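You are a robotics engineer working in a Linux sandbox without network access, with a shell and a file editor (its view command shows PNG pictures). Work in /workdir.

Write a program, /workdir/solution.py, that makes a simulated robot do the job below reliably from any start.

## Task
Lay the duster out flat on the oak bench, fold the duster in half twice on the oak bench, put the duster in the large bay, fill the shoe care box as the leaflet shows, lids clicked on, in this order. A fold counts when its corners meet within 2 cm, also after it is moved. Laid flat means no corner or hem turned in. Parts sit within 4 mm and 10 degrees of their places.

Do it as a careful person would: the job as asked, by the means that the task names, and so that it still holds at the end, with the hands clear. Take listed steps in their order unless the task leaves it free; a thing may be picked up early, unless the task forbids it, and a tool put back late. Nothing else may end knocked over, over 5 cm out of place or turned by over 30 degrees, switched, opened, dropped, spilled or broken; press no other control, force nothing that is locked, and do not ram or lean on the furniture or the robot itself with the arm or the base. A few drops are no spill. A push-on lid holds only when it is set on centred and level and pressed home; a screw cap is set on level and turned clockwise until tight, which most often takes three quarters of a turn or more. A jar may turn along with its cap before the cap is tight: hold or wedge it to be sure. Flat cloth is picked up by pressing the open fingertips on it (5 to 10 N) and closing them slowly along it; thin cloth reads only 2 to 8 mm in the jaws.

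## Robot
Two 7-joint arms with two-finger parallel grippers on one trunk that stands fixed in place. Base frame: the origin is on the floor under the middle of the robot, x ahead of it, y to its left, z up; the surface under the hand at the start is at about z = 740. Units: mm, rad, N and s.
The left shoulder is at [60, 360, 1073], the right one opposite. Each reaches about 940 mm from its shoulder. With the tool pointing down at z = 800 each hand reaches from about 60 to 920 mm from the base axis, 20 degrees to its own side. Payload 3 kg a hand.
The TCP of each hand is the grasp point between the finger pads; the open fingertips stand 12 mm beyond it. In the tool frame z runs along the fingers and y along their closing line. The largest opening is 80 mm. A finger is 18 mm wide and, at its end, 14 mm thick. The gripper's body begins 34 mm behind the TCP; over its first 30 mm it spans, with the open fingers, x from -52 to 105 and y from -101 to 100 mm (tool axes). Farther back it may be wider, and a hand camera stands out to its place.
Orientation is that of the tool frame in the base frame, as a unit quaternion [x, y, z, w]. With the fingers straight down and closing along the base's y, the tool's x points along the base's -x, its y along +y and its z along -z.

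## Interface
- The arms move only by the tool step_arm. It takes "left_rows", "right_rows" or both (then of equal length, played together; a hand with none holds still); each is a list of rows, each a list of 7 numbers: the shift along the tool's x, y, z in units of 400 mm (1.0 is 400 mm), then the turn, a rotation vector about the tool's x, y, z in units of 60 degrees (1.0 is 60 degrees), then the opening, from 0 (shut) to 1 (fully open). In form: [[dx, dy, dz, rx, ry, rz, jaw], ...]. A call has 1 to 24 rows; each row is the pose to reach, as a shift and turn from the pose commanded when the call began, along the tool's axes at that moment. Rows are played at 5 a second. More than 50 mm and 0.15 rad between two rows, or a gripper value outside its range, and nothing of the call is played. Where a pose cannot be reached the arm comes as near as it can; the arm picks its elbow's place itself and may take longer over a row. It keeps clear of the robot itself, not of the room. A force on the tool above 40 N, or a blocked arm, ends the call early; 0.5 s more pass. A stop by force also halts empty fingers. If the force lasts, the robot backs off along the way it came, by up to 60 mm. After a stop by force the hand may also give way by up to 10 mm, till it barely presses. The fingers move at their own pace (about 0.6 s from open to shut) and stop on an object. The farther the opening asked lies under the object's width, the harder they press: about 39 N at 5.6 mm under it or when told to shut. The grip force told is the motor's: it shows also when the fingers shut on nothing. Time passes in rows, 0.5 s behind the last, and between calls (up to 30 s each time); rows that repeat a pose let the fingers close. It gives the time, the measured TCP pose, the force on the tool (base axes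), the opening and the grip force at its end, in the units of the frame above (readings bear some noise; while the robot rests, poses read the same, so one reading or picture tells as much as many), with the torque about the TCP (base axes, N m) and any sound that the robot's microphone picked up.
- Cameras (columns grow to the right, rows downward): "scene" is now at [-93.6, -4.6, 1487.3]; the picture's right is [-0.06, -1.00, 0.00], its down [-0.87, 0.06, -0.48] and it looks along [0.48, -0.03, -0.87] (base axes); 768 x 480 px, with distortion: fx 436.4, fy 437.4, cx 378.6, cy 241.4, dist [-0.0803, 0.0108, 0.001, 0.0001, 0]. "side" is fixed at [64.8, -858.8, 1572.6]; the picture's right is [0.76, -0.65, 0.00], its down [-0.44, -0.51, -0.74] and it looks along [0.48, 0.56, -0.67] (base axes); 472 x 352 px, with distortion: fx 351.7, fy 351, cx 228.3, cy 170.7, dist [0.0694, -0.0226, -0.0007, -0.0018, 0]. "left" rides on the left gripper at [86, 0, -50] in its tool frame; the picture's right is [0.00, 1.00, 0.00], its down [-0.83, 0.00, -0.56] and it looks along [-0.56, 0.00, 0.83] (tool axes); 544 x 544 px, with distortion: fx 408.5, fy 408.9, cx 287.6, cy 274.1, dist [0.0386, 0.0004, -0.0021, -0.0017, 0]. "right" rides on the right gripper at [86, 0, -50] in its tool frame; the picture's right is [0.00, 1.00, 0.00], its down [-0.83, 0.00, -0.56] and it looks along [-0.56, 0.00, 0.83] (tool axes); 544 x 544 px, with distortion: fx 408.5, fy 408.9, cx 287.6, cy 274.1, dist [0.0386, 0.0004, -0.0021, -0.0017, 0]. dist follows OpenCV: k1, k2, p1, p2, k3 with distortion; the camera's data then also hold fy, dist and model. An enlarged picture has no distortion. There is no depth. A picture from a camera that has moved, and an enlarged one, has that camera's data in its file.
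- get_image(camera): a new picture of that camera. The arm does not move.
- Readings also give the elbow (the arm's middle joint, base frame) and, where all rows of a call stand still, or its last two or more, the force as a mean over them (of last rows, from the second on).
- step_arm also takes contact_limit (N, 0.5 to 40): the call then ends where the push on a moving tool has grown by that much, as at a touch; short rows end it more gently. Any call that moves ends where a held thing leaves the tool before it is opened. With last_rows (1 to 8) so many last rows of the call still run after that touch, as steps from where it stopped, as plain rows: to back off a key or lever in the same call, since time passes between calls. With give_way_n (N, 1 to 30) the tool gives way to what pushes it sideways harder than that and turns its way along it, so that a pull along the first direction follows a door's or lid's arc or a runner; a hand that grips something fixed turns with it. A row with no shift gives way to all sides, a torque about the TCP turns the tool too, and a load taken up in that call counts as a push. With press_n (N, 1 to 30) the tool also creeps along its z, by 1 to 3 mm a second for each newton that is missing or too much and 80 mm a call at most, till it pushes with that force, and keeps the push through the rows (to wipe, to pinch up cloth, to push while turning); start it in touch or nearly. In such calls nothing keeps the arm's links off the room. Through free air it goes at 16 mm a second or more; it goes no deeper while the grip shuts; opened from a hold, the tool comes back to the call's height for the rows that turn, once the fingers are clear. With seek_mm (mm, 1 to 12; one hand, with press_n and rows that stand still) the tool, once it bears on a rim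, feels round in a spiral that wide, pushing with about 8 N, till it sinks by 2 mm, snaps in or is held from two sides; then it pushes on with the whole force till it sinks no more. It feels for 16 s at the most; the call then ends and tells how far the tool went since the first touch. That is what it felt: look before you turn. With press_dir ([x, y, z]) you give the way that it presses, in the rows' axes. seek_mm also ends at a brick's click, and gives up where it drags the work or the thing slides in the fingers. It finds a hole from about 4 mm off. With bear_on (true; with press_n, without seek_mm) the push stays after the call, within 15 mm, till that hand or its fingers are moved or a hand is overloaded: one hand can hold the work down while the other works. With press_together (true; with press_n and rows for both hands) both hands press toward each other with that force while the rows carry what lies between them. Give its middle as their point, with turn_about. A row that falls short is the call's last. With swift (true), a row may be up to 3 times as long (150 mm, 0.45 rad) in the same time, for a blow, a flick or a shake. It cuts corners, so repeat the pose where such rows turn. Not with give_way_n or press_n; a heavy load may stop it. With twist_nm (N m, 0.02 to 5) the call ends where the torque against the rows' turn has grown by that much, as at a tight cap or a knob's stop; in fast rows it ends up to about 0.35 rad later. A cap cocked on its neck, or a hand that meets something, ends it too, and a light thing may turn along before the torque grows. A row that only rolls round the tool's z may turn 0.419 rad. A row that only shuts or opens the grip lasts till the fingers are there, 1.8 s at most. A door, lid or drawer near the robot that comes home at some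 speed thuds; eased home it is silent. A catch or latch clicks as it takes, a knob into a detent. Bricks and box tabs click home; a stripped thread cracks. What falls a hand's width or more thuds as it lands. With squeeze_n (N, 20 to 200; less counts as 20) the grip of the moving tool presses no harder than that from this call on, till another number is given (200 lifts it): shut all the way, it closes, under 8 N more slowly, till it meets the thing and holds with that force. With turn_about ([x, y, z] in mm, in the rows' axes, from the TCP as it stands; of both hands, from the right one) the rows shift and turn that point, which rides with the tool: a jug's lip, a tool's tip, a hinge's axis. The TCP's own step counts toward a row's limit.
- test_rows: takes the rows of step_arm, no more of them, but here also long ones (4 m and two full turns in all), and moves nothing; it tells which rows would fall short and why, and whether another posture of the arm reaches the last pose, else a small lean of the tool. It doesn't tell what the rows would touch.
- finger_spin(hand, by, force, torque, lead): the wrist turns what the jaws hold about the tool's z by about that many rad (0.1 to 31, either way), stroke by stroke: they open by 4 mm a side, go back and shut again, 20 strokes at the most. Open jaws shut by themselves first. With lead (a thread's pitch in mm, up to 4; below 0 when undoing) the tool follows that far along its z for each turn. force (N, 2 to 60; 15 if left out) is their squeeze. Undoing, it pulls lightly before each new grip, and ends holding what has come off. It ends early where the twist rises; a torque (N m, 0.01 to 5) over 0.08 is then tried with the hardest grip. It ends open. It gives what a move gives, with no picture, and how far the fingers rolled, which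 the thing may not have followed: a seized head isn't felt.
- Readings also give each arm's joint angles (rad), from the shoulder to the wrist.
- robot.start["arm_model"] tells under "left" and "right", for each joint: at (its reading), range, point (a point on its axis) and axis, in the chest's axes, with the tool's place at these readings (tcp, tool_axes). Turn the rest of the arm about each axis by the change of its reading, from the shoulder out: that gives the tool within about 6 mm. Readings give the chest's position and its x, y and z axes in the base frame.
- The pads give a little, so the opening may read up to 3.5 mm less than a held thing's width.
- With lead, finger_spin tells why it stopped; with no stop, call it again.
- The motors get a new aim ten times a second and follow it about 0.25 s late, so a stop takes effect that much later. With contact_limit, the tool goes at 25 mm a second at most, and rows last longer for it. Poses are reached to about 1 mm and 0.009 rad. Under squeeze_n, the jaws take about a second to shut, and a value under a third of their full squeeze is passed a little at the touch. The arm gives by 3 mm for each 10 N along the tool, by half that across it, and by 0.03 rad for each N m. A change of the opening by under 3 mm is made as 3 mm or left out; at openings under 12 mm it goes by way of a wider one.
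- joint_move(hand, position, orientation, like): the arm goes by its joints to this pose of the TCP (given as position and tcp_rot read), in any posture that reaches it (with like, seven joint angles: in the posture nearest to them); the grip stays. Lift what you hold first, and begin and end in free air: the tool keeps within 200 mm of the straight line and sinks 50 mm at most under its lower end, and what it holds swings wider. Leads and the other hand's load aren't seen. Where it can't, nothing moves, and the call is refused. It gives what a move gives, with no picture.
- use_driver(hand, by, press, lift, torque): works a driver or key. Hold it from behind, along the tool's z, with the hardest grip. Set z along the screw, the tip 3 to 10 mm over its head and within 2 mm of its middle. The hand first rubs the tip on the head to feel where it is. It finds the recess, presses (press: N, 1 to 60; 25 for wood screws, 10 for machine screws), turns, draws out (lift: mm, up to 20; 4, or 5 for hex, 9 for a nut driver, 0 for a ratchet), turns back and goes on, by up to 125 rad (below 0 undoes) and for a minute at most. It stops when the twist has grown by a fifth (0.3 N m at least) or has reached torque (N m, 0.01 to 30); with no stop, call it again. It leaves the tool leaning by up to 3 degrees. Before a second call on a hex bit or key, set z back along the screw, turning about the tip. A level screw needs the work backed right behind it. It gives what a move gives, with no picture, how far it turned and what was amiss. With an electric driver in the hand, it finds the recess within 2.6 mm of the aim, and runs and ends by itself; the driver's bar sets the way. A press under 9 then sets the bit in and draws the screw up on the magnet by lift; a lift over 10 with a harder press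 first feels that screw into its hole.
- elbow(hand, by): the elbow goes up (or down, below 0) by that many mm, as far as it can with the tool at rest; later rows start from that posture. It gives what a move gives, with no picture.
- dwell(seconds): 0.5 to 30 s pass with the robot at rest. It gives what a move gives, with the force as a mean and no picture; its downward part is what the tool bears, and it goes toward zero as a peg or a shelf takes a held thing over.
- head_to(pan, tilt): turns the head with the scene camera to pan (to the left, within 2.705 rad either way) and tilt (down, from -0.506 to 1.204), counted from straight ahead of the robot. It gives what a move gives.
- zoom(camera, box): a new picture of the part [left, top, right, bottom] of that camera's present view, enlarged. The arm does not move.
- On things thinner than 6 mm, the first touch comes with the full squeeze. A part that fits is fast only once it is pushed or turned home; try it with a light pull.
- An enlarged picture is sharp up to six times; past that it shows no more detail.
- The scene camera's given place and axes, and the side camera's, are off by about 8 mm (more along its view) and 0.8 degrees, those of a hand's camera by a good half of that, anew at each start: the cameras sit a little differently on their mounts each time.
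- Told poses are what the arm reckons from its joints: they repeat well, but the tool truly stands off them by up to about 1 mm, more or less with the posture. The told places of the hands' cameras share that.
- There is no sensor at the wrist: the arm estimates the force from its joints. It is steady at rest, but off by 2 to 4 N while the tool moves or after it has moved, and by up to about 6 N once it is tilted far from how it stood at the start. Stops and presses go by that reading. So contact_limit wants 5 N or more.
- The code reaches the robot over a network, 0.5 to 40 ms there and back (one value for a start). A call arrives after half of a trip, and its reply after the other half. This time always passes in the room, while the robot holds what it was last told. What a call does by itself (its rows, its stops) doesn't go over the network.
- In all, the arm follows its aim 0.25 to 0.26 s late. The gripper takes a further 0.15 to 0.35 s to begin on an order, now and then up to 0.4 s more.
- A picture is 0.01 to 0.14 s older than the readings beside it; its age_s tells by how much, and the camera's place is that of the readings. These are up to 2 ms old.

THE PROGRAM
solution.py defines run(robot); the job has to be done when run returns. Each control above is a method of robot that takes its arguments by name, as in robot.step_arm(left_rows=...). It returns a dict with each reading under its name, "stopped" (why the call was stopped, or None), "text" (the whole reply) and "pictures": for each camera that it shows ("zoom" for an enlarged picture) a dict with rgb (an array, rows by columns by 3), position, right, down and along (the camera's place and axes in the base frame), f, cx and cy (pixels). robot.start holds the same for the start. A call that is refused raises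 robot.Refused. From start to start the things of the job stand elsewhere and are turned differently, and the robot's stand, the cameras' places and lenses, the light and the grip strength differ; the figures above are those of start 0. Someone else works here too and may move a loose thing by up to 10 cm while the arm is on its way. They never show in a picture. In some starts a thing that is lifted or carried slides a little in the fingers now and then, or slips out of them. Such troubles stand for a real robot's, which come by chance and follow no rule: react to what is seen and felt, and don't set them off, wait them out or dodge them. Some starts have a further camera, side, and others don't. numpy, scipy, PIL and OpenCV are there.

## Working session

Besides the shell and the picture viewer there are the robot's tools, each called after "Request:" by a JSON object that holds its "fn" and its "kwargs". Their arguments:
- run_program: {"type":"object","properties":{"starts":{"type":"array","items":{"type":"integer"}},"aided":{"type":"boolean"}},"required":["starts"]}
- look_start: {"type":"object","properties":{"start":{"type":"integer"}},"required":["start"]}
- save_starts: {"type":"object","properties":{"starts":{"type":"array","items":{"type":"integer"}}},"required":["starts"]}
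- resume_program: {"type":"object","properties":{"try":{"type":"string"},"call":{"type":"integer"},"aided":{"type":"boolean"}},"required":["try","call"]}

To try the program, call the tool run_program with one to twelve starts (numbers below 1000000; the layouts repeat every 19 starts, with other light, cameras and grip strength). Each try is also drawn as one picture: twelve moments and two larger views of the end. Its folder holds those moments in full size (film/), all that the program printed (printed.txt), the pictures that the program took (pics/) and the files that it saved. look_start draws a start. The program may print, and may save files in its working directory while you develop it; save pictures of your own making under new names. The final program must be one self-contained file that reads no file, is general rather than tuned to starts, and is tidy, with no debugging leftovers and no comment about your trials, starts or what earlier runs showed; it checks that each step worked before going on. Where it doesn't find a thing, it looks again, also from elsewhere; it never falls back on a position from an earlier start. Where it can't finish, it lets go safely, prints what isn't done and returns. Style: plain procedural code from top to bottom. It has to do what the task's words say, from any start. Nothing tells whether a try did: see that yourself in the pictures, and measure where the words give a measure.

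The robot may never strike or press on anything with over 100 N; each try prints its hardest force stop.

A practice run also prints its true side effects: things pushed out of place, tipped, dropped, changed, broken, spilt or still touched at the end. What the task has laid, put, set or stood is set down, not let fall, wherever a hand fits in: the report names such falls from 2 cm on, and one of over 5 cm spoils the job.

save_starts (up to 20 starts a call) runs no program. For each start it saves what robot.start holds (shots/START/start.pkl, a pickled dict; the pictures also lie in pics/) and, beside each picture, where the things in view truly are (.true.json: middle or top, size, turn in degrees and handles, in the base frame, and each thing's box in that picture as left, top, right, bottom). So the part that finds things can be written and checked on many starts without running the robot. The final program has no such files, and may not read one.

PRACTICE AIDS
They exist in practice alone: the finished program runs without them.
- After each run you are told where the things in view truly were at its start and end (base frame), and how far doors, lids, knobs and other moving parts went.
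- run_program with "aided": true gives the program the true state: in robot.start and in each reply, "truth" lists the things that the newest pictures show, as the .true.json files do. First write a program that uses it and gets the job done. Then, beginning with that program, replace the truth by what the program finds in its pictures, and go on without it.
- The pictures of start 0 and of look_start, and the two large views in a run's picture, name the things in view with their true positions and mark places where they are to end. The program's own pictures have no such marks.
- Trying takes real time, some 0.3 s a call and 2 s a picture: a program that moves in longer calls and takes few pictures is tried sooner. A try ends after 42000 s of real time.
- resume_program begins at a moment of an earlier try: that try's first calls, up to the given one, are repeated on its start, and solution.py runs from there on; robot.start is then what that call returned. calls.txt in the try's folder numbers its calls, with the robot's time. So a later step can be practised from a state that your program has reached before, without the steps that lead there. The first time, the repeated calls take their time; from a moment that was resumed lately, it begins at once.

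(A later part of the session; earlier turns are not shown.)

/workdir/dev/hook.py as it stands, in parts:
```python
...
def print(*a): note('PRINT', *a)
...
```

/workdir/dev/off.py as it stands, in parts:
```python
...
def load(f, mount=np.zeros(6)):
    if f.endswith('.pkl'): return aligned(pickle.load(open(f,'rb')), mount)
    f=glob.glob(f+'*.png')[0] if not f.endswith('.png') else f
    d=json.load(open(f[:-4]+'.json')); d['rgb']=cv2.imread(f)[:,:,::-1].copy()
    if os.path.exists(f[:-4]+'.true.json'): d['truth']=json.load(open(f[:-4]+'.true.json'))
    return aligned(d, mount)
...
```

```bash
cd /workdir && cat dev/pics.py | head -30; for s in 247 249 250 251; do ls runs/055_start$s/my_*l.pkl | tail -5 | tr '\n' ' '; echo; ls runs/055_start$s/pics | tail -32 | tr '\n' ' '; echo; done
```

```text
# usage: pics.py px cols run_start:name,name ...   (names like 045l; a bare letter or * pattern is globbed)
exec(open('/workdir/dev/off.py').read())
W, cols = int(sys.argv[1]), int(sys.argv[2]); ims = []
for arg in sys.argv[3:]:
    d, names = arg.split(':'); run, k = d.split('_'); fs = sorted(glob.glob(f'runs/{run}_start{k}/my_*.pkl'))
    sel = []
    for n in names.split(','):
        if '~' in n: a, b = n.split('~'); sel += fs[int(a or 0):int(b) if b else None]
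        else: sel.append(fs[int(n)] if int(n) < len(fs) else None)
    for f in sel:
        if f is None: ims.append(np.zeros((W, W, 3), np.uint8)); continue
        p = load(f); t = things(p, 'duster') if p.get('truth') else []; im = p['rgb'][:, :, ::-1].copy()
        if im.shape[0] != im.shape[1]:
            if t:
                uv = project(p, np.array(t[0]['own_corners'] + t[0]['corners'])); (x0, y0), (x1, y1) = uv.min(0), uv.max(0)
                s = int(max(x1 - x0, y1 - y0) + 60); im = cv2.getRectSubPix(im, (s, s), (float(x0 + x1) / 2, float(y0 + y1) / 2))
            else: im = im[:, 144:624]
        im = cv2.resize(im, (W, W), interpolation=cv2.INTER_AREA if im.shape[0] > W else cv2.INTER_CUBIC)
        cv2.putText(im, f'{k}:{fs.index(f)}:{f[-8:-4]}', (3, 14), 0, 0.5, (255, 255, 0), 1, cv2.LINE_AA); ims.append(im)
mont('tmp/m.png', ims, cols, W)
runs/055_start247/my_065l.pkl runs/055_start247/my_090l.pkl runs/055_start247/my_094l.pkl runs/055_start247/my_096l.pkl runs/055_start247/my_098l.pkl 
109_left.json 109_left.png 113_left.json 113_left.png 116_left.json 116_left.png 118_left.json 118_left.png 124_scene.json 124_scene.png 125_zoom.json 125_zoom.png 126_zoom.json 126_zoom.png 135_scene.json 135_scene.png 136_zoom.json 136_zoom.png 137_zoom.json 137_zoom.png 139_right.json 139_right.png 145_right.json 145_right.png 146_zoom.json 146_zoom.png 151_zoom.json 151_zoom.png 152_zoom.json 152_zoom.png 154_zoom.json 154_zoom.png 
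runs/055_start249/my_065l.pkl runs/055_start249/my_098l.pkl runs/055_start249/my_102l.pkl runs/055_start249/my_104l.pkl runs/055_start249/my_106l.pkl 
115_left.json 115_left.png 120_left.json 120_left.png 123_left.json 123_left.png 125_left.json 125_left.png 131_scene.json 131_scene.png 132_zoom.json 132_zoom.png 133_zoom.json 133_zoom.png 141_scene.json 141_scene.png 142_zoom.json 142_zoom.png 143_zoom.json 143_zoom.png 145_right.json 145_right.png 151_right.json 151_right.png 156_zoom.json 156_zoom.png 157_zoom.json 157_zoom.png 159_zoom.json 159_zoom.png 161_right.json 161_right.png 
runs/055_start250/my_065l.pkl runs/055_start250/my_090l.pkl runs/055_start250/my_094l.pkl runs/055_start250/my_096l.pkl runs/055_start250/my_098l.pkl 
108_left.json 108_left.png 113_left.json 113_left.png 116_left.json 116_left.png 118_left.json 118_left.png 124_scene.json 124_scene.png 125_zoom.json 125_zoom.png 126_zoom.json 126_zoom.png 134_scene.json 134_scene.png 135_zoom.json 135_zoom.png 136_zoom.json 136_zoom.png 138_right.json 138_right.png 144_right.json 144_right.png 149_zoom.json 149_zoom.png 150_zoom.json 150_zoom.png 152_zoom.json 152_zoom.png 154_right.json 154_right.png 
runs/055_start251/my_066l.pkl runs/055_start251/my_090l.pkl runs/055_start251/my_093l.pkl runs/055_start251/my_095l.pkl runs/055_start251/my_097l.pkl 
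107_left.json 107_left.png 111_left.json 111_left.png 113_left.json 113_left.png 115_left.json 115_left.png 121_scene.json 121_scene.png 122_zoom.json 122_zoom.png 123_zoom.json 123_zoom.png 131_scene.json 131_scene.png 132_zoom.json 132_zoom.png 133_zoom.json 133_zoom.png 135_right.json 135_right.png 141_right.json 141_right.png 147_zoom.json 147_zoom.png 148_zoom.json 148_zoom.png 150_zoom.json 150_zoom.png 152_right.json 152_right.png 
```

```bash
cd /workdir && python3 dev/pics.py 340 4 055_247:-6~-2 055_249:-8~-4 055_250:-8~-4 055_251:-8~-4; for s in 247 249 250 251; do ls runs/055_start$s/my_* | tail -10 | xargs -n1 basename | tr '\n' ' '; echo; done
```

```text
my_090l.pkl my_094l.pkl my_096l.pkl my_098l.pkl my_105s.pkl my_115s.pkl my_117r.pkl my_123b.pkl my_129s.pkl my_131s.pkl 
my_098l.pkl my_102l.pkl my_104l.pkl my_106l.pkl my_113s.pkl my_122s.pkl my_124r.pkl my_135s.pkl my_137s.pkl my_139s.pkl 
my_090l.pkl my_094l.pkl my_096l.pkl my_098l.pkl my_105s.pkl my_114s.pkl my_116r.pkl my_127s.pkl my_129s.pkl my_131s.pkl 
my_090l.pkl my_093l.pkl my_095l.pkl my_097l.pkl my_104s.pkl my_113s.pkl my_115r.pkl my_127s.pkl my_129s.pkl my_131s.pkl 
```

```bash
cd /workdir && python3 dev/pics.py 330 5 055_247:-10~-5 055_249:-10~-5 055_250:-10~-5 055_251:-10~-5
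```

```text
(no output)
```

View /workdir/tmp/m.png

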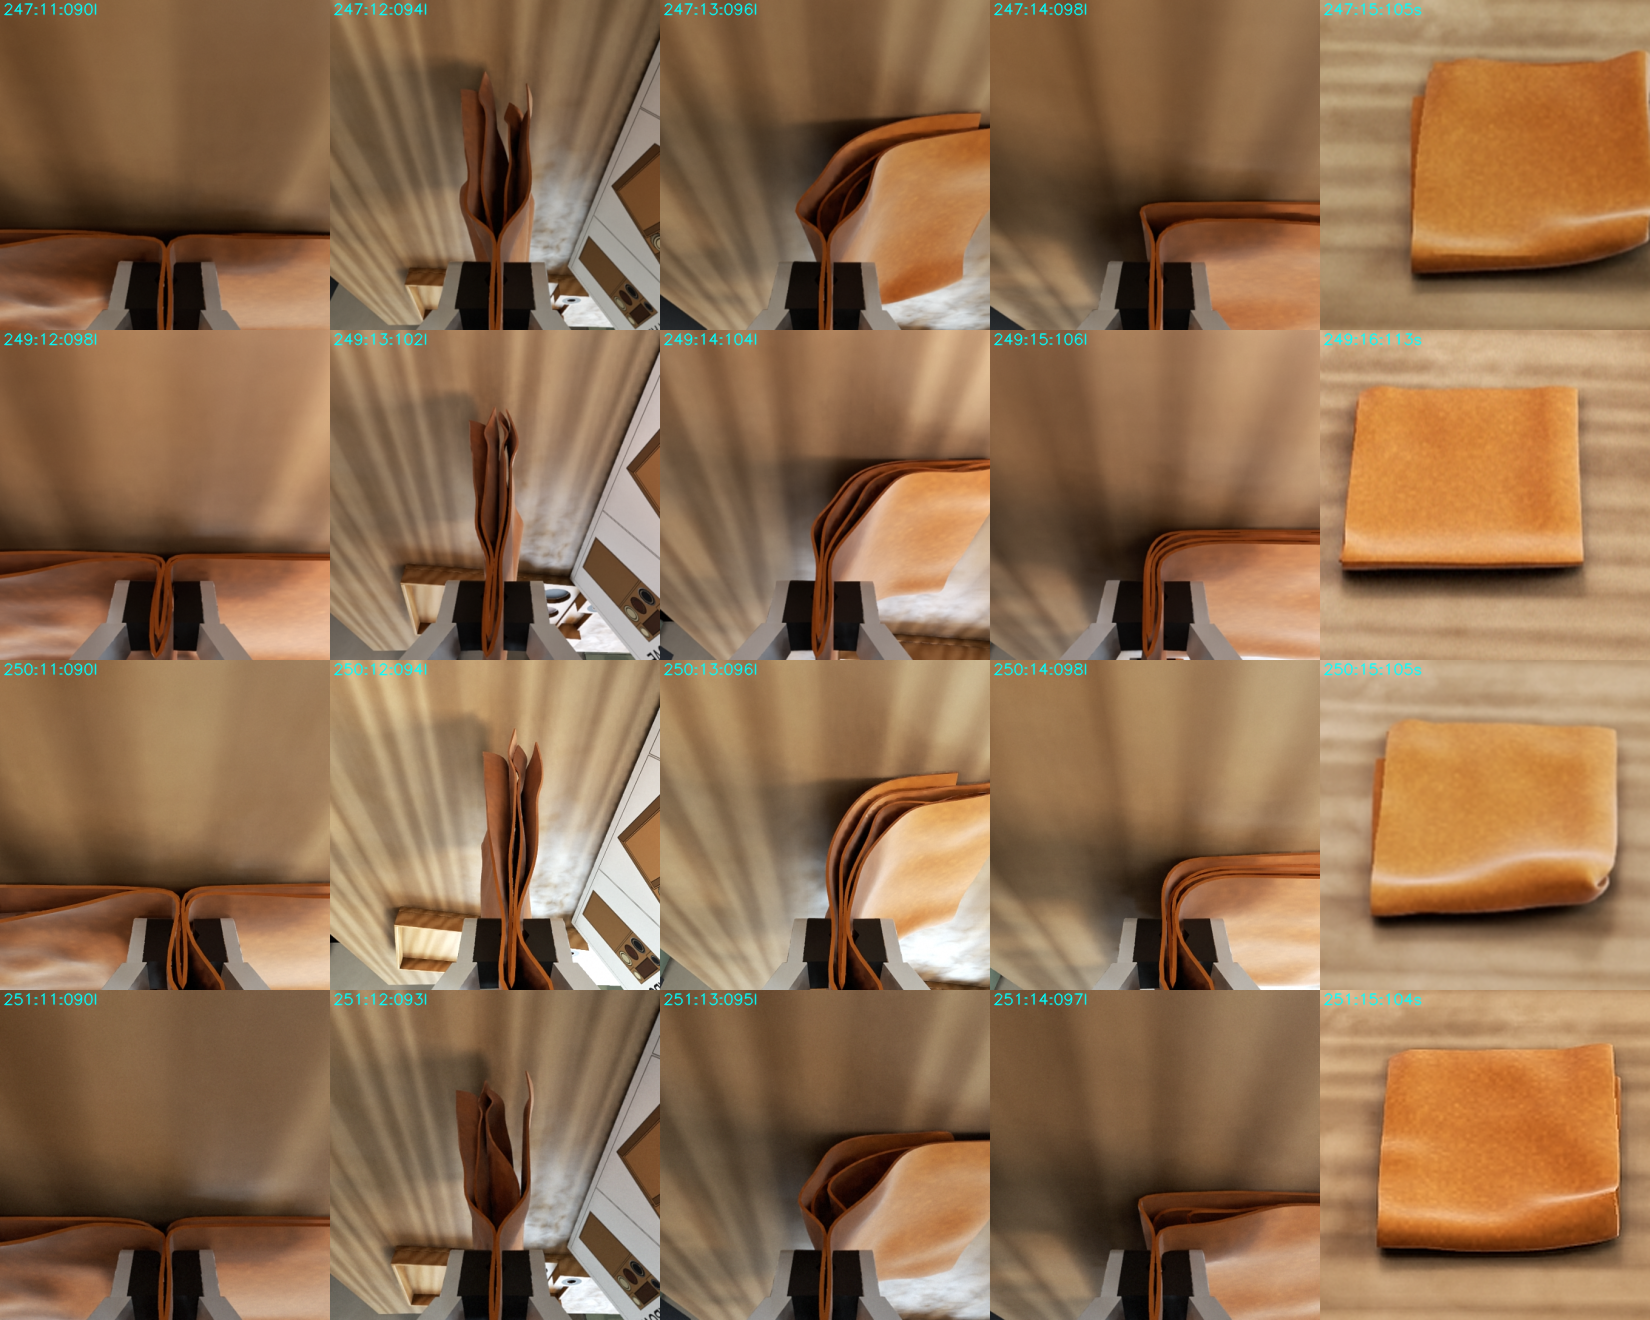

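```bash
cd /workdir && cat > tmp/z.py <<'E'
exec(open('/workdir/dev/off.py').read())
ims = []
for k in (247, 251, 254, 259, 248, 249, 252, 250, 258, 262):
    fs = sorted(glob.glob(f'runs/055_start{k}/my_*l.pkl'))[-4]
    p = load(fs); im = p['rgb'][330:544, 150:400, ::-1].copy()
    im = cv2.resize(im, None, fx=1.6, fy=1.6, interpolation=cv2.INTER_CUBIC)
    im = (255 * (im / 255.0) ** 0.7).astype(np.uint8)
    cv2.putText(im, str(k), (3, 14), 0, 0.5, (255, 255, 0), 1, cv2.LINE_AA); ims.append(im)
ims += [np.zeros_like(ims[0])] * 2
cv2.imwrite('tmp/m.png', np.vstack([np.hstack(ims[i:i + 4]) for i in (0, 4, 8)]))
E
python3 tmp/z.py
```

```text
(no output)
```

View /workdir/tmp/m.png

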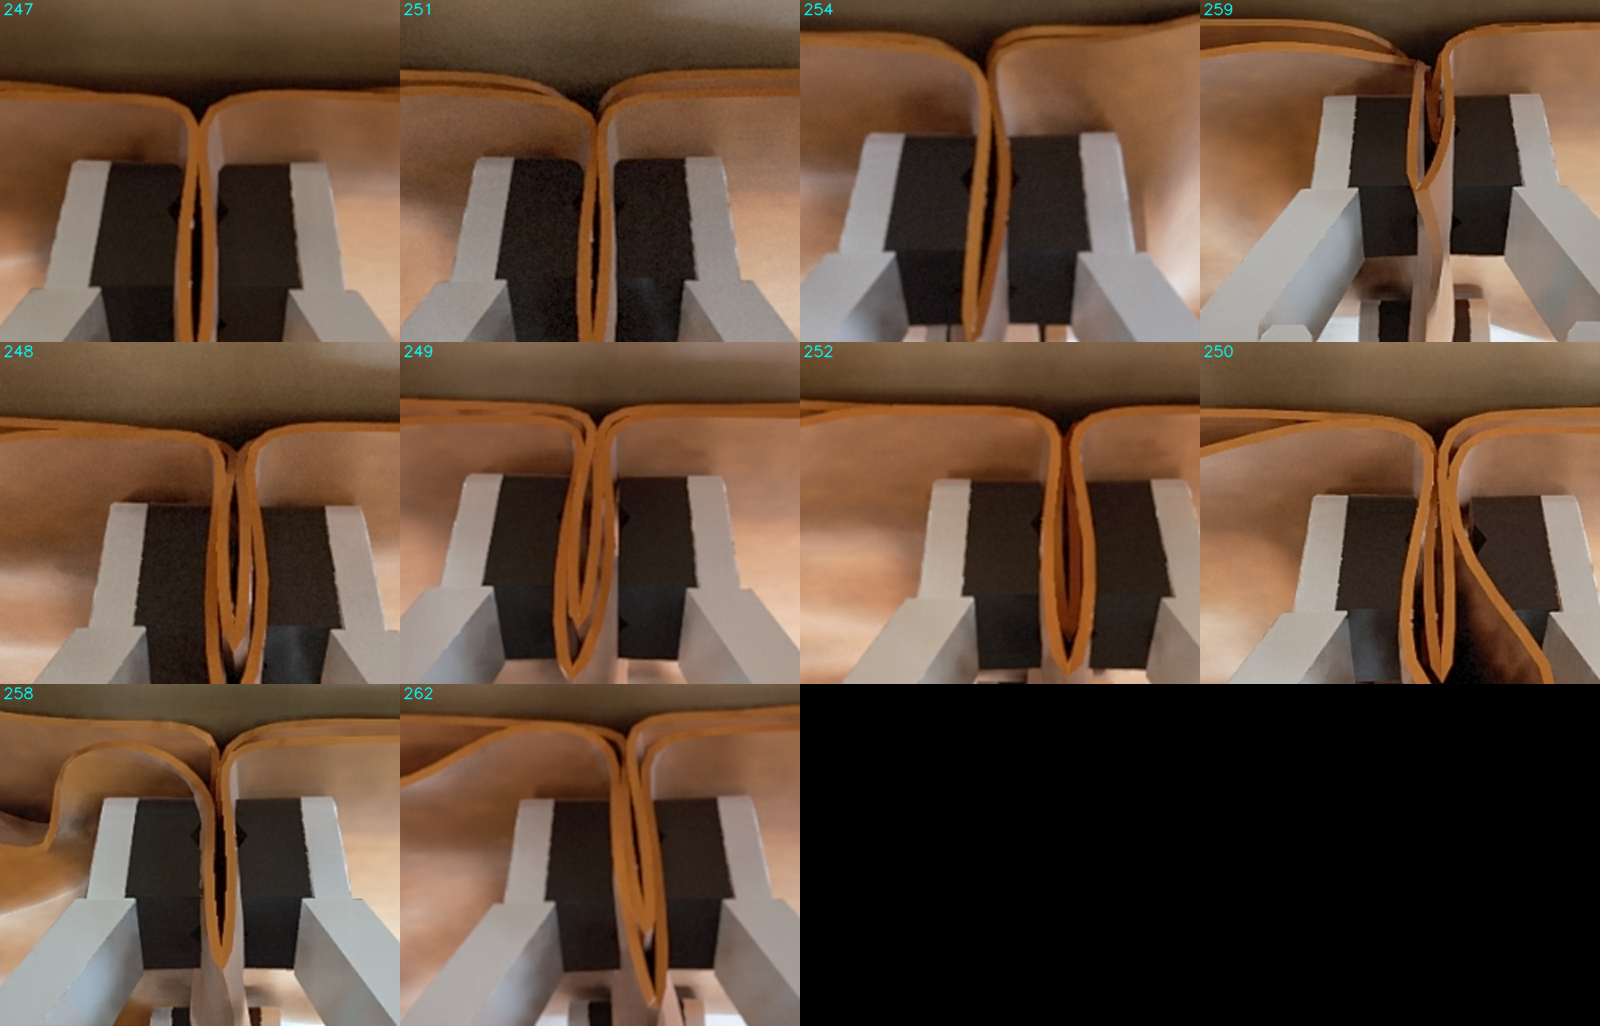

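```bash
cd /workdir && cat > tmp/z.py <<'E'
exec(open('/workdir/dev/off.py').read())
ims = []
for k in (247, 251, 254, 259, 248, 252):
    for j in (-3, -2):
        fs = sorted(glob.glob(f'runs/055_start{k}/my_*l.pkl'))[j]
        p = load(fs); im = p['rgb'][100:544, 190:390, ::-1].copy()
        im = cv2.resize(im, None, fx=1.35, fy=1.35, interpolation=cv2.INTER_CUBIC)
        im = (255 * (im / 255.0) ** 0.55).astype(np.uint8)
        cv2.putText(im, str(k), (3, 14), 0, 0.5, (255, 255, 0), 1, cv2.LINE_AA); ims.append(im)
cv2.imwrite('tmp/m.png', np.vstack([np.hstack(ims[i::2]) for i in (0, 1)]))
E
python3 tmp/z.py
```

```text
(no output)
```

View /workdir/tmp/m.png

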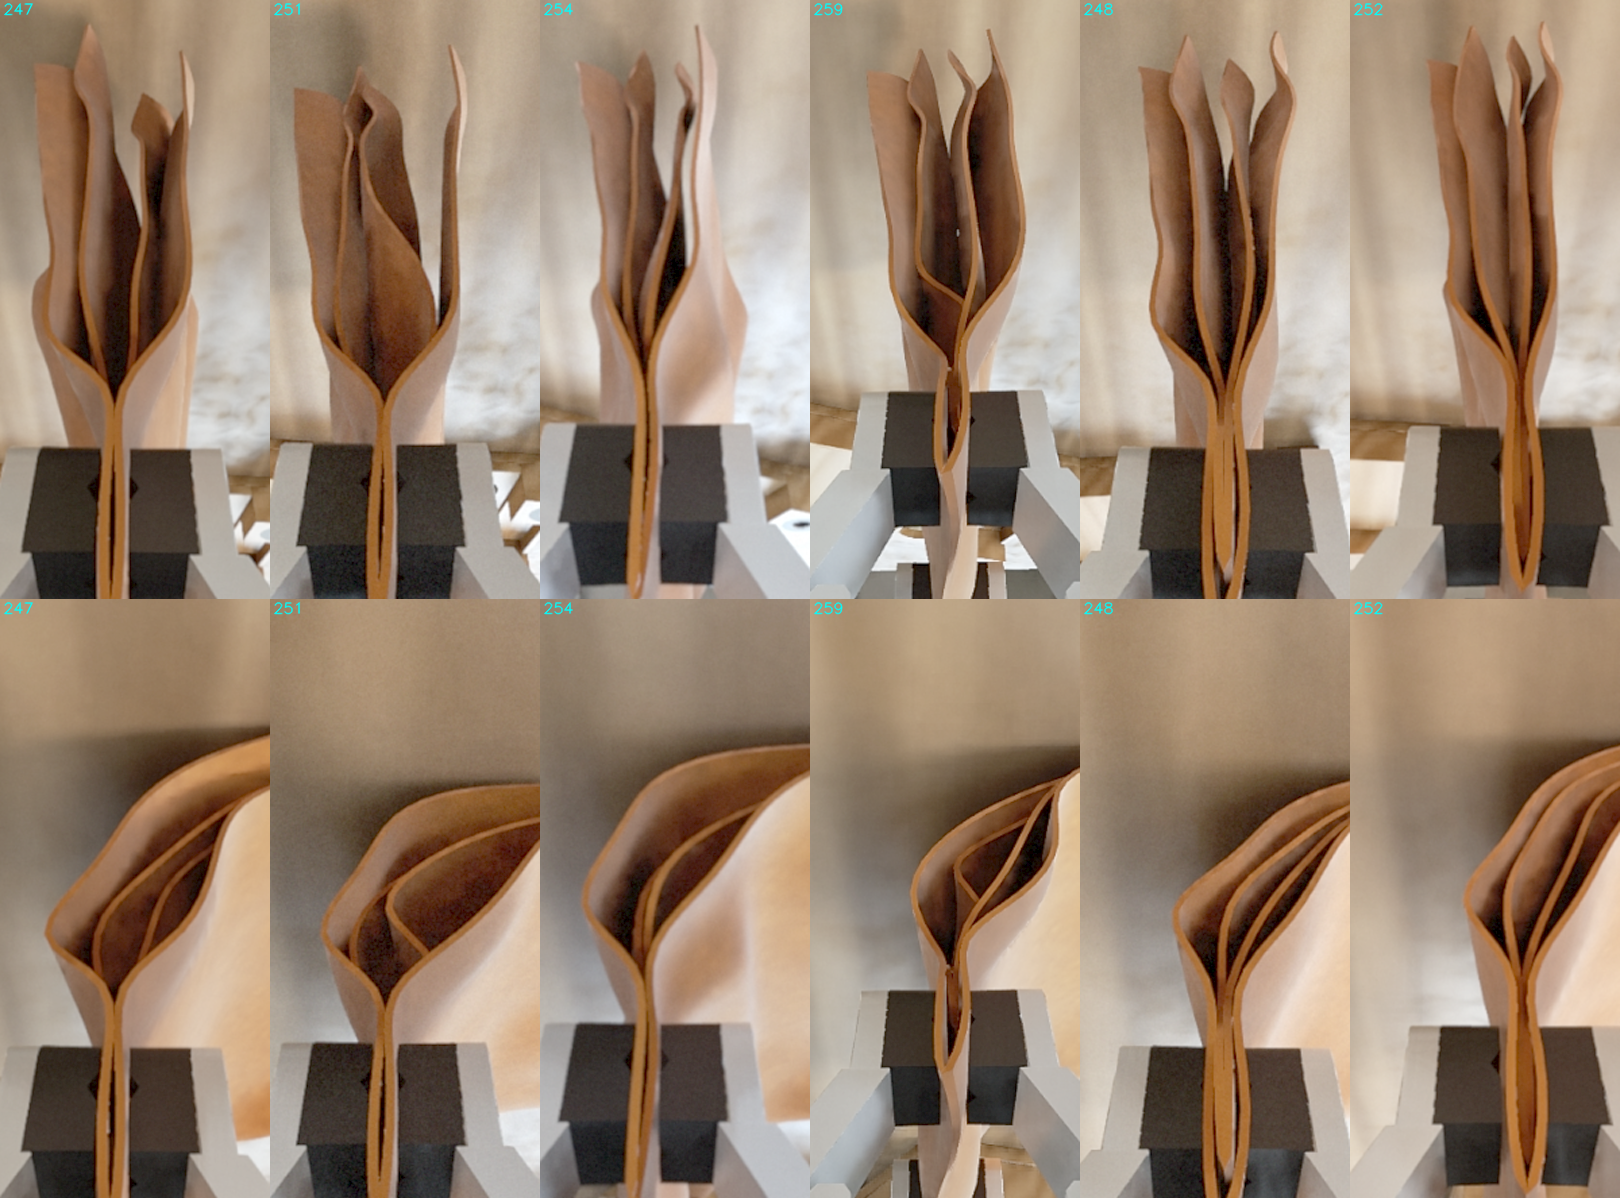

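```bash
cd /workdir && ls runs/055_start247 | grep -v my_ ; sed -n '84,94p' runs/055_start247/calls.txt | cut -c1-400; python3 - <<'E'
import json
print(json.load(open('/workdir/runs/055_start247/pics/109_left.json')).keys())
E
```

```text
calls.txt
film
film.png
log.txt
pics
printed.txt
solution.py
84 121.2 s zoom
85 125.2 s step_arm
86 126.2 s step_arm
87 130.1 s step_arm
88 131.5 s step_arm
89 138.0 s step_arm
90 138.0 s get_image
91 138.9 s step_arm
92 139.7 s step_arm
93 143.4 s step_arm
94 143.4 s get_image
dict_keys(['position', 'right', 'down', 'along', 'f', 'cx', 'cy', 'fy', 'dist', 'model', 'age_s'])
```

```bash
cd /workdir && for s in 247 248 249 250 251 252 254 258 259 262; do echo "== $s"; sed -n '/OPEN [01]/,/slide from/p' runs/055_start$s/log.txt | grep -E "OPEN|corner|pinched|guess|FOLD1" | head -9 | cut -d' ' -f2- | cut -c1-140; done
```

```text
== 247
OPEN 0.99 [[569,153,744],[278,138,741],[290,-156,749],[579,-131,741]] [[298,298,294,298],6,3]
corner left [277.8,141.3,742.0] true-est [c1[0,-3,-1]]
corner right [289.3,-152.9,742.0] true-est [c2[1,-3,7]]
pinched [[left,[290.8,126.4,754.3],2.2],[right,[300.9,-136.9,754.2],1.9]]
corner left [551.7,156.1,742.0] true-est [c0[-1,-4,0]]
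guess left [-1.6,2.7,0.00]
corner right [559.5,-134.8,742.0] true-est [c3[-1,1,-1]]
guess right [8.1,-3.7,0.00]
FOLD1 L[-7,2,12] R[3,-3,0][741,741] [[141,295,156,300],15,3]
== 248
OPEN 1.0 [[683,29,741],[392,28,741],[389,-266,747],[679,-257,741]] [[296,293,295,295],5,0]
corner left [389.4,27.8,742.0] true-est [c1[3,0,-1]]
corner right [386.1,-263.6,742.0] true-est [c2[3,-2,5]]
pinched [[left,[401.6,12.4,753.7],2.4],[right,[399.6,-247.8,753.0],1.8]]
corner left [667.8,29.0,742.0] true-est [c0[-1,-1,-1]]
guess left [-1.7,2.2,0.00]
corner right [660.9,-260.5,742.0] true-est [c3[0,0,-1]]
guess right [5.0,-0.98,0.00]
FOLD1 L[-5,1,12] R[8,2,0][741,741] [[139,292,156,299],7,0]
== 249
OPEN 1.0 [[670,184,745],[377,177,741],[382,-117,748],[673,-102,741]] [[297,300,298,296],5,1]
corner left [375.3,179.9,742.0] true-est [c1[2,-3,-1]]
corner right [381.3,-116.5,742.0] true-est [c2[1,0,6]]
pinched [[left,[388.3,164.4,754.1],2.5],[right,[393.2,-100.9,753.9],2.0]]
corner left [655.4,193.0,742.0] true-est [c0[1,-3,0]]
guess left [-0.74,-0.36,0.00]
corner right [663.5,-98.2,742.0] true-est [c3[-2,0,-1]]
guess right [-5.4,-8.7,0.00]
FOLD1 L[-5,4,11] R[-1,-2,1][743,741] [[148,299,156,299],6,-2]
== 250
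OPEN 1.0 [[683,134,741],[389,134,741],[383,-160,746],[674,-152,741]] [[296,294,292,295],6,0]
corner left [385.1,134.6,742.0] true-est [c1[4,-1,-1]]
corner right [383.3,-155.3,742.0] true-est [c2[0,-5,4]]
pinched [[left,[397.6,118.5,753.8],2.4],[right,[395.8,-141.1,753.9],1.8]]
corner left [665.0,136.3,742.0] true-est [c0[3,1,-1]]
guess left [-6.2,1.2,0.00]
corner right [660.3,-151.3,742.0] true-est [c3[1,1,-1]]
guess right [0.14,-5.3,0.00]
FOLD1 L[-7,-6,12] R[-5,-6,4][741,741] [[145,295,157,296],5,-3]
== 251
OPEN 1.0 [[624,162,742],[333,159,741],[332,-135,748],[624,-124,741]] [[299,299,291,297],6,1]
corner left [329.6,161.8,742.0] true-est [c1[3,-3,-1]]
corner right [330.0,-132.7,742.0] true-est [c2[2,-2,6]]
pinched [[left,[341.7,146.2,754.4],2.3],[right,[342.7,-117.0,757.0],1.8]]
corner left [604.2,164.8,742.0] true-est [c0[2,-2,0]]
guess left [-0.01,3.8,0.00]
corner right [605.5,-123.6,742.0] true-est [c3[-2,-2,-1]]
guess right [6.8,-6.4,0.00]
FOLD1 L[-2,-5,14] R[2,-6,1][741,741] [[145,301,157,298],5,-2]
== 252
OPEN 0.99 [[632,186,741],[342,178,741],[343,-115,746],[635,-101,742]] [[296,295,290,295],5,2]
corner left [337.0,180.4,742.0] true-est [c1[5,-2,-1]]
corner right [344.5,-110.7,742.0] true-est [c2[-1,-4,4]]
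pinched [[left,[349.1,165.5,754.2],2.3],[right,[357.3,-95.5,753.9],2.0]]
corner left [613.1,187.2,742.0] true-est [c0[5,-3,-1]]
guess left [-3.7,4.5,0.00]
corner right [620.7,-104.0,742.0] true-est [c3[-2,-1,0]]
guess right [-0.30,1.2,0.00]
FOLD1 L[-7,3,11] R[3,0,0][741,741] [[141,290,153,298],4,3]
== 254
OPEN 1.0 [[573,148,743],[281,143,741],[283,-152,748],[575,-138,741]] [[298,296,294,298],5,1]
corner left [279.5,147.1,742.0] true-est [c1[1,-4,-1]]
corner right [283.1,-150.8,742.0] true-est [c2[0,-1,6]]
pinched [[left,[292.2,131.7,753.6],2.2],[right,[294.8,-134.6,754.5],1.9]]
corner left [554.0,153.2,742.0] true-est [c0[1,-4,0]]
guess left [0.38,-0.31,0.00]
corner right [558.6,-141.0,742.0] true-est [c3[-2,2,-1]]
guess right [3.6,-2.1,0.00]
FOLD1 L[-4,2,13] R[2,-2,1][741,741] [[149,294,155,298],8,0]
== 258
OPEN 1.0 [[577,91,741],[287,92,741],[282,-200,747],[575,-190,741]] [[299,297,293,296],6,0]
corner left [287.4,98.2,742.0] true-est [c1[0,-6,-1]]
corner right [279.0,-196.8,742.0] true-est [c2[3,-3,5]]
pinched [[left,[300.0,82.7,753.6],2.3],[right,[291.3,-181.7,754.5],2.0]]
corner left [564.3,96.6,742.0] true-est [c0[0,-6,-1]]
guess left [-5.3,1.9,0.00]
corner right [551.8,-194.2,742.0] true-est [c3[-1,-1,-1]]
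guess right [7.5,-4.2,0.00]
FOLD1 L[-6,-3,13] R[0,-3,3][741,741] [[146,299,152,297],13,-5]
== 259
OPEN 0.99 [[582,23,741],[291,21,741],[289,-273,748],[581,-264,741]] [[296,296,292,296],6,1]
corner left [288.7,22.2,742.0] true-est [c1[2,-1,-1]]
corner right [287.1,-272.2,742.0] true-est [c2[2,-1,6]]
pinched [[left,[301.1,6.3,753.9],2.4],[right,[299.8,-256.8,756.1],1.9]]
corner left [564.4,22.6,742.0] true-est [c0[1,-3,-1]]
guess left [-2.4,4.0,0.00]
corner right [557.0,-269.4,742.0] true-est [c3[-1,1,-1]]
guess right [9.1,-0.25,0.00]
FOLD1 L[-1,-3,13] R[7,-4,0][741,741] [[133,296,158,298],6,-2]
== 262
OPEN 0.98 [[712,178,741],[423,182,741],[415,-112,747],[707,-106,741]] [[298,297,289,297],8,0]
corner left [422.4,185.4,742.0] true-est [c1[1,-3,-1]]
corner right [414.1,-110.7,742.0] true-est [c2[1,-1,5]]
pinched [[left,[435.0,169.6,754.4],2.5],[right,[427.4,-95.3,753.7],2.0]]
corner left [698.4,183.3,742.0] true-est [c0[-1,-4,-1]]
guess left [-6.5,0.83,0.00]
corner right [691.5,-112.4,742.0] true-est [c3[0,4,-1]]
guess right [1.6,-0.28,0.00]
FOLD1 L[-2,-5,14] R[-1,-6,3][741,741] [[142,300,160,299],7,-2]
```

```bash
cd /workdir && sed -n '/^def fold_back/,/^def packet_seen/p' dev/d_work_052.py.txt; for s in $(ls -d runs/052_start* | sort -V); do echo "== ${s##*start}"; sed -n '/slide from/,/=====/p' $s/log.txt | grep -vE "TEXT|place|box\?|untwisted|END|slide from|corner|spine|miss" | cut -d' ' -f2- | sed -E 's/pinched \[\[(right|left),\[[^]]*,([0-9.]*)\],([0-9.]*)\]\]/P\1 z\2 o\3/; s/pinched .*\],([0-9.]*)\],.*\],([0-9.]*)\]\]/P \1 \2/' | cut -c1-90 | uniq | head -9; done
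```

```text
def fold_back(strip):
    """Lifts the strip by its far end, lays half of it backwards, puts that end on the other and gives the outline."""
    margin = take_end(strip, 10)
    half = apart(position('left'), position('right')) / 2 - 1

    def held_at(middle, z, way=0.0):
        return {hand: (p, drawn_back(p, facing(way - 90 * SIDE[hand], 10)), None)
                for hand in HANDS for p in [at(middle + half * unit(way + 90 * SIDE[hand]), BENCH + z)]}

    def landing(free, share):
        end = free + [-19, 2 - margin - half, 0]
        return together(*(held_at(middle * (1 - t) + end * t, 24 + 77 * abs(np.cos(np.pi / 2 * t)) ** 0.9) for t in share))

    middle, top, ahead = (position('left') + position('right')) / 2, work_place() + [20, 0, 0], unit(0)
    carry(together(held_at(middle - 30 * ahead, 210, strip.yaw), held_at(middle - 30 * ahead, 305, strip.yaw),
                   *[held_at(top, 305)] * 5), 35)
    note('hang', opening('right'), opening('left'))
    way = [(0, 290), (60, 260), (130, 205), (200, 150), (245, 125), (190, 122), (140, 108), (115, 101)]
    carry(together(*(held_at(top - back * ahead, z) for back, z in way)), 25)
    middle, guess = (position('left') + position('right')) / 2, top + [-35, half + margin, 0]
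    free = corner_seen('left', guess, (-90, 180))
    note('guess', free is not None and guess - free)
    free = guess if free is None else free
    carry(landing(free, np.arange(1, 7) / 7))
    again = corner_seen('left', free, (-90, 180), 3, 35)
    note('again', again is not None and again - free)
    carry(landing(free, [1]))
    note_hand('left', 'landed2')

    # The ridges that the fingers leave in the hem are pressed down with the shut fingertips.
    let_fall(HANDS, 36, lift=55)
    stay(HANDS, 1, 0)
    go({hand: [(at(position(hand) - 2 * ahead, BENCH + 52), None, None), (at(position(hand) + 7 * ahead, BENCH + 34), None, None)]
        for hand in HANDS}, step=20)
    go({hand: [(at(position(hand), BENCH + 20), None, None)] for hand in HANDS}, step=8)
    stay(HANDS, 3, press_n=7)
    note('pressed', position('left') - free, [opening(hand) for hand in HANDS])
    go({hand: [(position(hand) + 60 * UP, None, None), (position(hand) + [0, 30 * SIDE[hand], 90], None, 80)] for hand in HANDS})
    park(*HANDS)
    now.duster = free + [-70, -70, 0]
    return packet_seen(0)


def packet_seen(yaw):
== 190
== 191
== 192
== 193
== 194
== 195
== 196
== 197
== 199
== 201
== 202
== 205
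```

```bash
cd /workdir && sed -n '/^def take_end/,/^def fold_back/p' dev/d_work_052.py.txt; for s in $(ls -d runs/052_start* | sort -V); do echo -n "== ${s##*start}: "; sed -n '/FOLD1/,/=====/p' $s/log.txt | grep -E "FOLD1|pinched|SPREAD|hang|closed2|landed2|OPEN" | cut -d' ' -f2- | sed -E 's/pinched \[\[(right|left),\[[^]]*,([0-9.]*)\],([0-9.]*)\]\]/P\1 z\2 o\3/; s/pinched .*\],([0-9.]*)\],.*\],([0-9.]*)\]\]/P \1 \2/; s/ \[\[[123].*//; s/\[74.,74.\]//' | cut -c1-80 | uniq | sed -n '2,8p' | tr '\n' ';'; echo; done
```

```text
def take_end(strip, pitch):
    """Pinches both layers of the strip's far end and lifts it; gives the left hand's distance from the side hems."""
    for deeper in (0, 2, 4):
        way, corners = strip.yaw, {'right': strip.corners[1], 'left': strip.corners[2]}
        inward = {hand: way - 90 * SIDE[hand] for hand in HANDS}
        middle = (corners['left'] + corners['right']) / 2
        travel({hand: [(at(middle - 56 * unit(inward[hand]) - 12 * unit(way), BENCH + 140), facing(inward[hand], pitch), 44)]
                for hand in HANDS})
        seen = {hand: corner_seen(hand, p, (way + 180, inward[hand])) for hand, p in corners.items()}
        if any(p is not None for p in seen.values()):
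            corners = {hand: corners[hand] if p is None else p for hand, p in seen.items()}
            spare = apart(*corners.values()) - 105
            margin = {'left': min(22, spare - 7), 'right': max(spare - 22, 7)}
            note('width', spare + 105)
            if pinch({hand: (p - (14 + deeper) * unit(way) + margin[hand] * unit(inward[hand]),
                             rolled(facing(inward[hand], pitch), way, 2.5)) for hand, p in corners.items()}, 44, 19):
                start = {hand: position(hand) for hand in HANDS}
                carry({hand: [(p + 60 * UP - 40 * unit(way), None, None)] for hand, p in start.items()}, 25)
                note_hand('left', 'lifted2')
                if deeper == 4 or not hem_left_behind(way):
                    return margin['left']
                carry({hand: [(p + 2 * UP - 6 * unit(way), None, None)] for hand, p in start.items()}, 25)
                stay(HANDS, 2, 36)
                go({hand: [(position(hand) + 50 * unit(way), None, None)] for hand in HANDS}, step=10)
        go({hand: [(at(position(hand), BENCH + 150), None, None)] for hand in HANDS})
        park(*HANDS)
        strip = folded_as(DUSTER, DUSTER / 2 - 2, 6) or strip
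    raise Stuck("the duster's end could not be picked up")


def fold_back(strip):
== 190: FOLD1 L[-4,-9,12] R[1,-3,3];P 4.3 7.2;hang 4.1 2.9;landed2 [T[0,-7,25],3[0,-15,17],2[42,3,2],B[-3,-24,1]];SPREAD 53/53[[14,3,1],[-16,-7,0],[30,21,1]] z741;SPREAD 53/53[[14,3,0],[-16,-7,0],[29,22,1]] z741;SPREAD 53/53[[14,3,0],[-16,-7,0],[29,21,1]] z741;
== 191: FOLD1 L[-5,-10,11] R[-1,2,2];P 4.0 7.9;hang 4.0 7.3;landed2 [T[2,-14,34],3[7,-21,5],2[19,-14,6],B[-4,-6,1]];SPREAD 34/34[[-4,1,7],[-29,16,0],[-7,8,1]] z741;SPREAD 33/33[[-4,0,8],[-29,17,0],[-6,8,2]] z741;Pright z759.3 o4.3;
== 192: FOLD1 L[-4,-9,13] R[5,-5,5];P 2.8 4.1;hang 2.8 4.0;landed2 [T[1,-6,27],3[5,-19,22],2[16,-22,1],B[13,-12,1]];SPREAD 17/16[[-7,-1,11],[-14,9,0],[-10,-1,0]] z741;SPREAD 17/16[[-7,-1,11],[-12,11,0],[-10,1,0]] z741;
== 193: FOLD1 L[-4,-9,12] R[-3,0,6];FOLD1 L[-5,-9,12] R[-3,0,6];FOLD1 L[-5,-9,12] R[-3,-1,6];P 3.1 3.8;hang 3.1 3.6;landed2 [T[1,-12,34],3[6,-24,8],2[24,-14,2],B[13,-20,1]];SPREAD 16/16[[-3,1,7],[-15,6,0],[-4,11,0]] z741;
== 194: FOLD1 L[-3,-6,13] R[5,-3,3];FOLD1 L[-3,-7,13] R[5,-3,3];FOLD1 L[-3,-6,13] R[6,-3,3];P 4.8 4.8;hang 4.8 3.1;landed2 [T[3,-21,17],3[1,-13,19],2[39,4,3],B[-4,-13,1]];SPREAD 46/46[[13,-3,0],[-18,3,0],[25,21,2]] z741;
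== 195: FOLD1 L[-5,-7,12] R[-2,2,3];FOLD1 L[-5,-7,12] R[-1,3,3];P 4.7 4.3;hang 4.7 4.3;landed2 [T[1,-8,31],3[1,-19,9],2[17,-17,3],B[9,-18,1]];SPREAD 12/11[[-3,-5,8],[-11,-2,0],[-4,0,0]] z741;SPREAD 13/13[[-3,-5,9],[-12,-4,0],[-3,-1,0]] z741;
== 196: FOLD1 L[7,-4,13] R[8,-1,0];FOLD1 L[7,-3,13] R[9,-1,0];P 4.5 3.1;hang 4.3 3.1;landed2 [T[2,-19,14],3[1,-13,9],2[25,-10,1],B[5,-20,1]];SPREAD 23/23[[21,-7,0],[-2,-8,0],[18,2,0]] z741;SPREAD 24/24[[21,-6,0],[-2,-9,0],[18,1,0]] z741;
== 197: FOLD1 L[-3,-7,12] R[2,1,1];P 3.6 2.8;hang 3.4 2.8;landed2 [T[1,-17,17],3[0,-11,10],2[24,-8,1],B[-8,-5,1]];SPREAD 33/33[[9,-5,-1],[-20,10,-1],[12,6,-1]] z742;SPREAD 33/33[[9,-5,-1],[-20,11,-1],[12,6,-1]] z742;Pright z761.3 o2.2;
== 199: FOLD1 L[-6,3,13] R[5,1,0];
== 201: FOLD1 L[1,-7,12] R[3,-1,1];FOLD1 L[2,-7,12] R[4,-2,1];P 4.3 3.5;hang 4.3 2.9;landed2 [T[8,-21,16],3[2,-15,10],2[6,-42,1],B[-20,-14,0]];SPREAD 47/47[[-6,-14,1],[-47,-4,0],[-18,-30,0]] z741;SPREAD 47/47[[-6,-13,1],[-47,-4,0],[-18,-30,0]] z741;
== 202: FOLD1 L[-5,-6,11] R[-2,8,0];P 3.1 2.5;hang 3.1 2.3;landed2 [T[0,-20,38],3[0,2,28],2[17,-14,2],B[11,-16,1]];SPREAD 33/33[[-10,-11,1],[-32,-8,0],[-26,-6,1]] z741;SPREAD 34/34[[-11,-10,0],[-33,-7,0],[-27,-5,1]] z741;Pright z759.6 o0.00;
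== 205: FOLD1 L[3,-2,12] R[4,4,0];P 3.0 3.8;hang 2.7 3.5;landed2 [T[5,-24,12],3[1,-13,9],2[31,-26,2],B[-17,-47,1]];SPREAD 52/52[[19,-16,1],[-26,-41,-1],[21,-19,-1]] z742;SPREAD 53/53[[20,-13,1],[-23,-43,-1],[22,-17,-1]] z742;Pright z760.3 o3.0;
```

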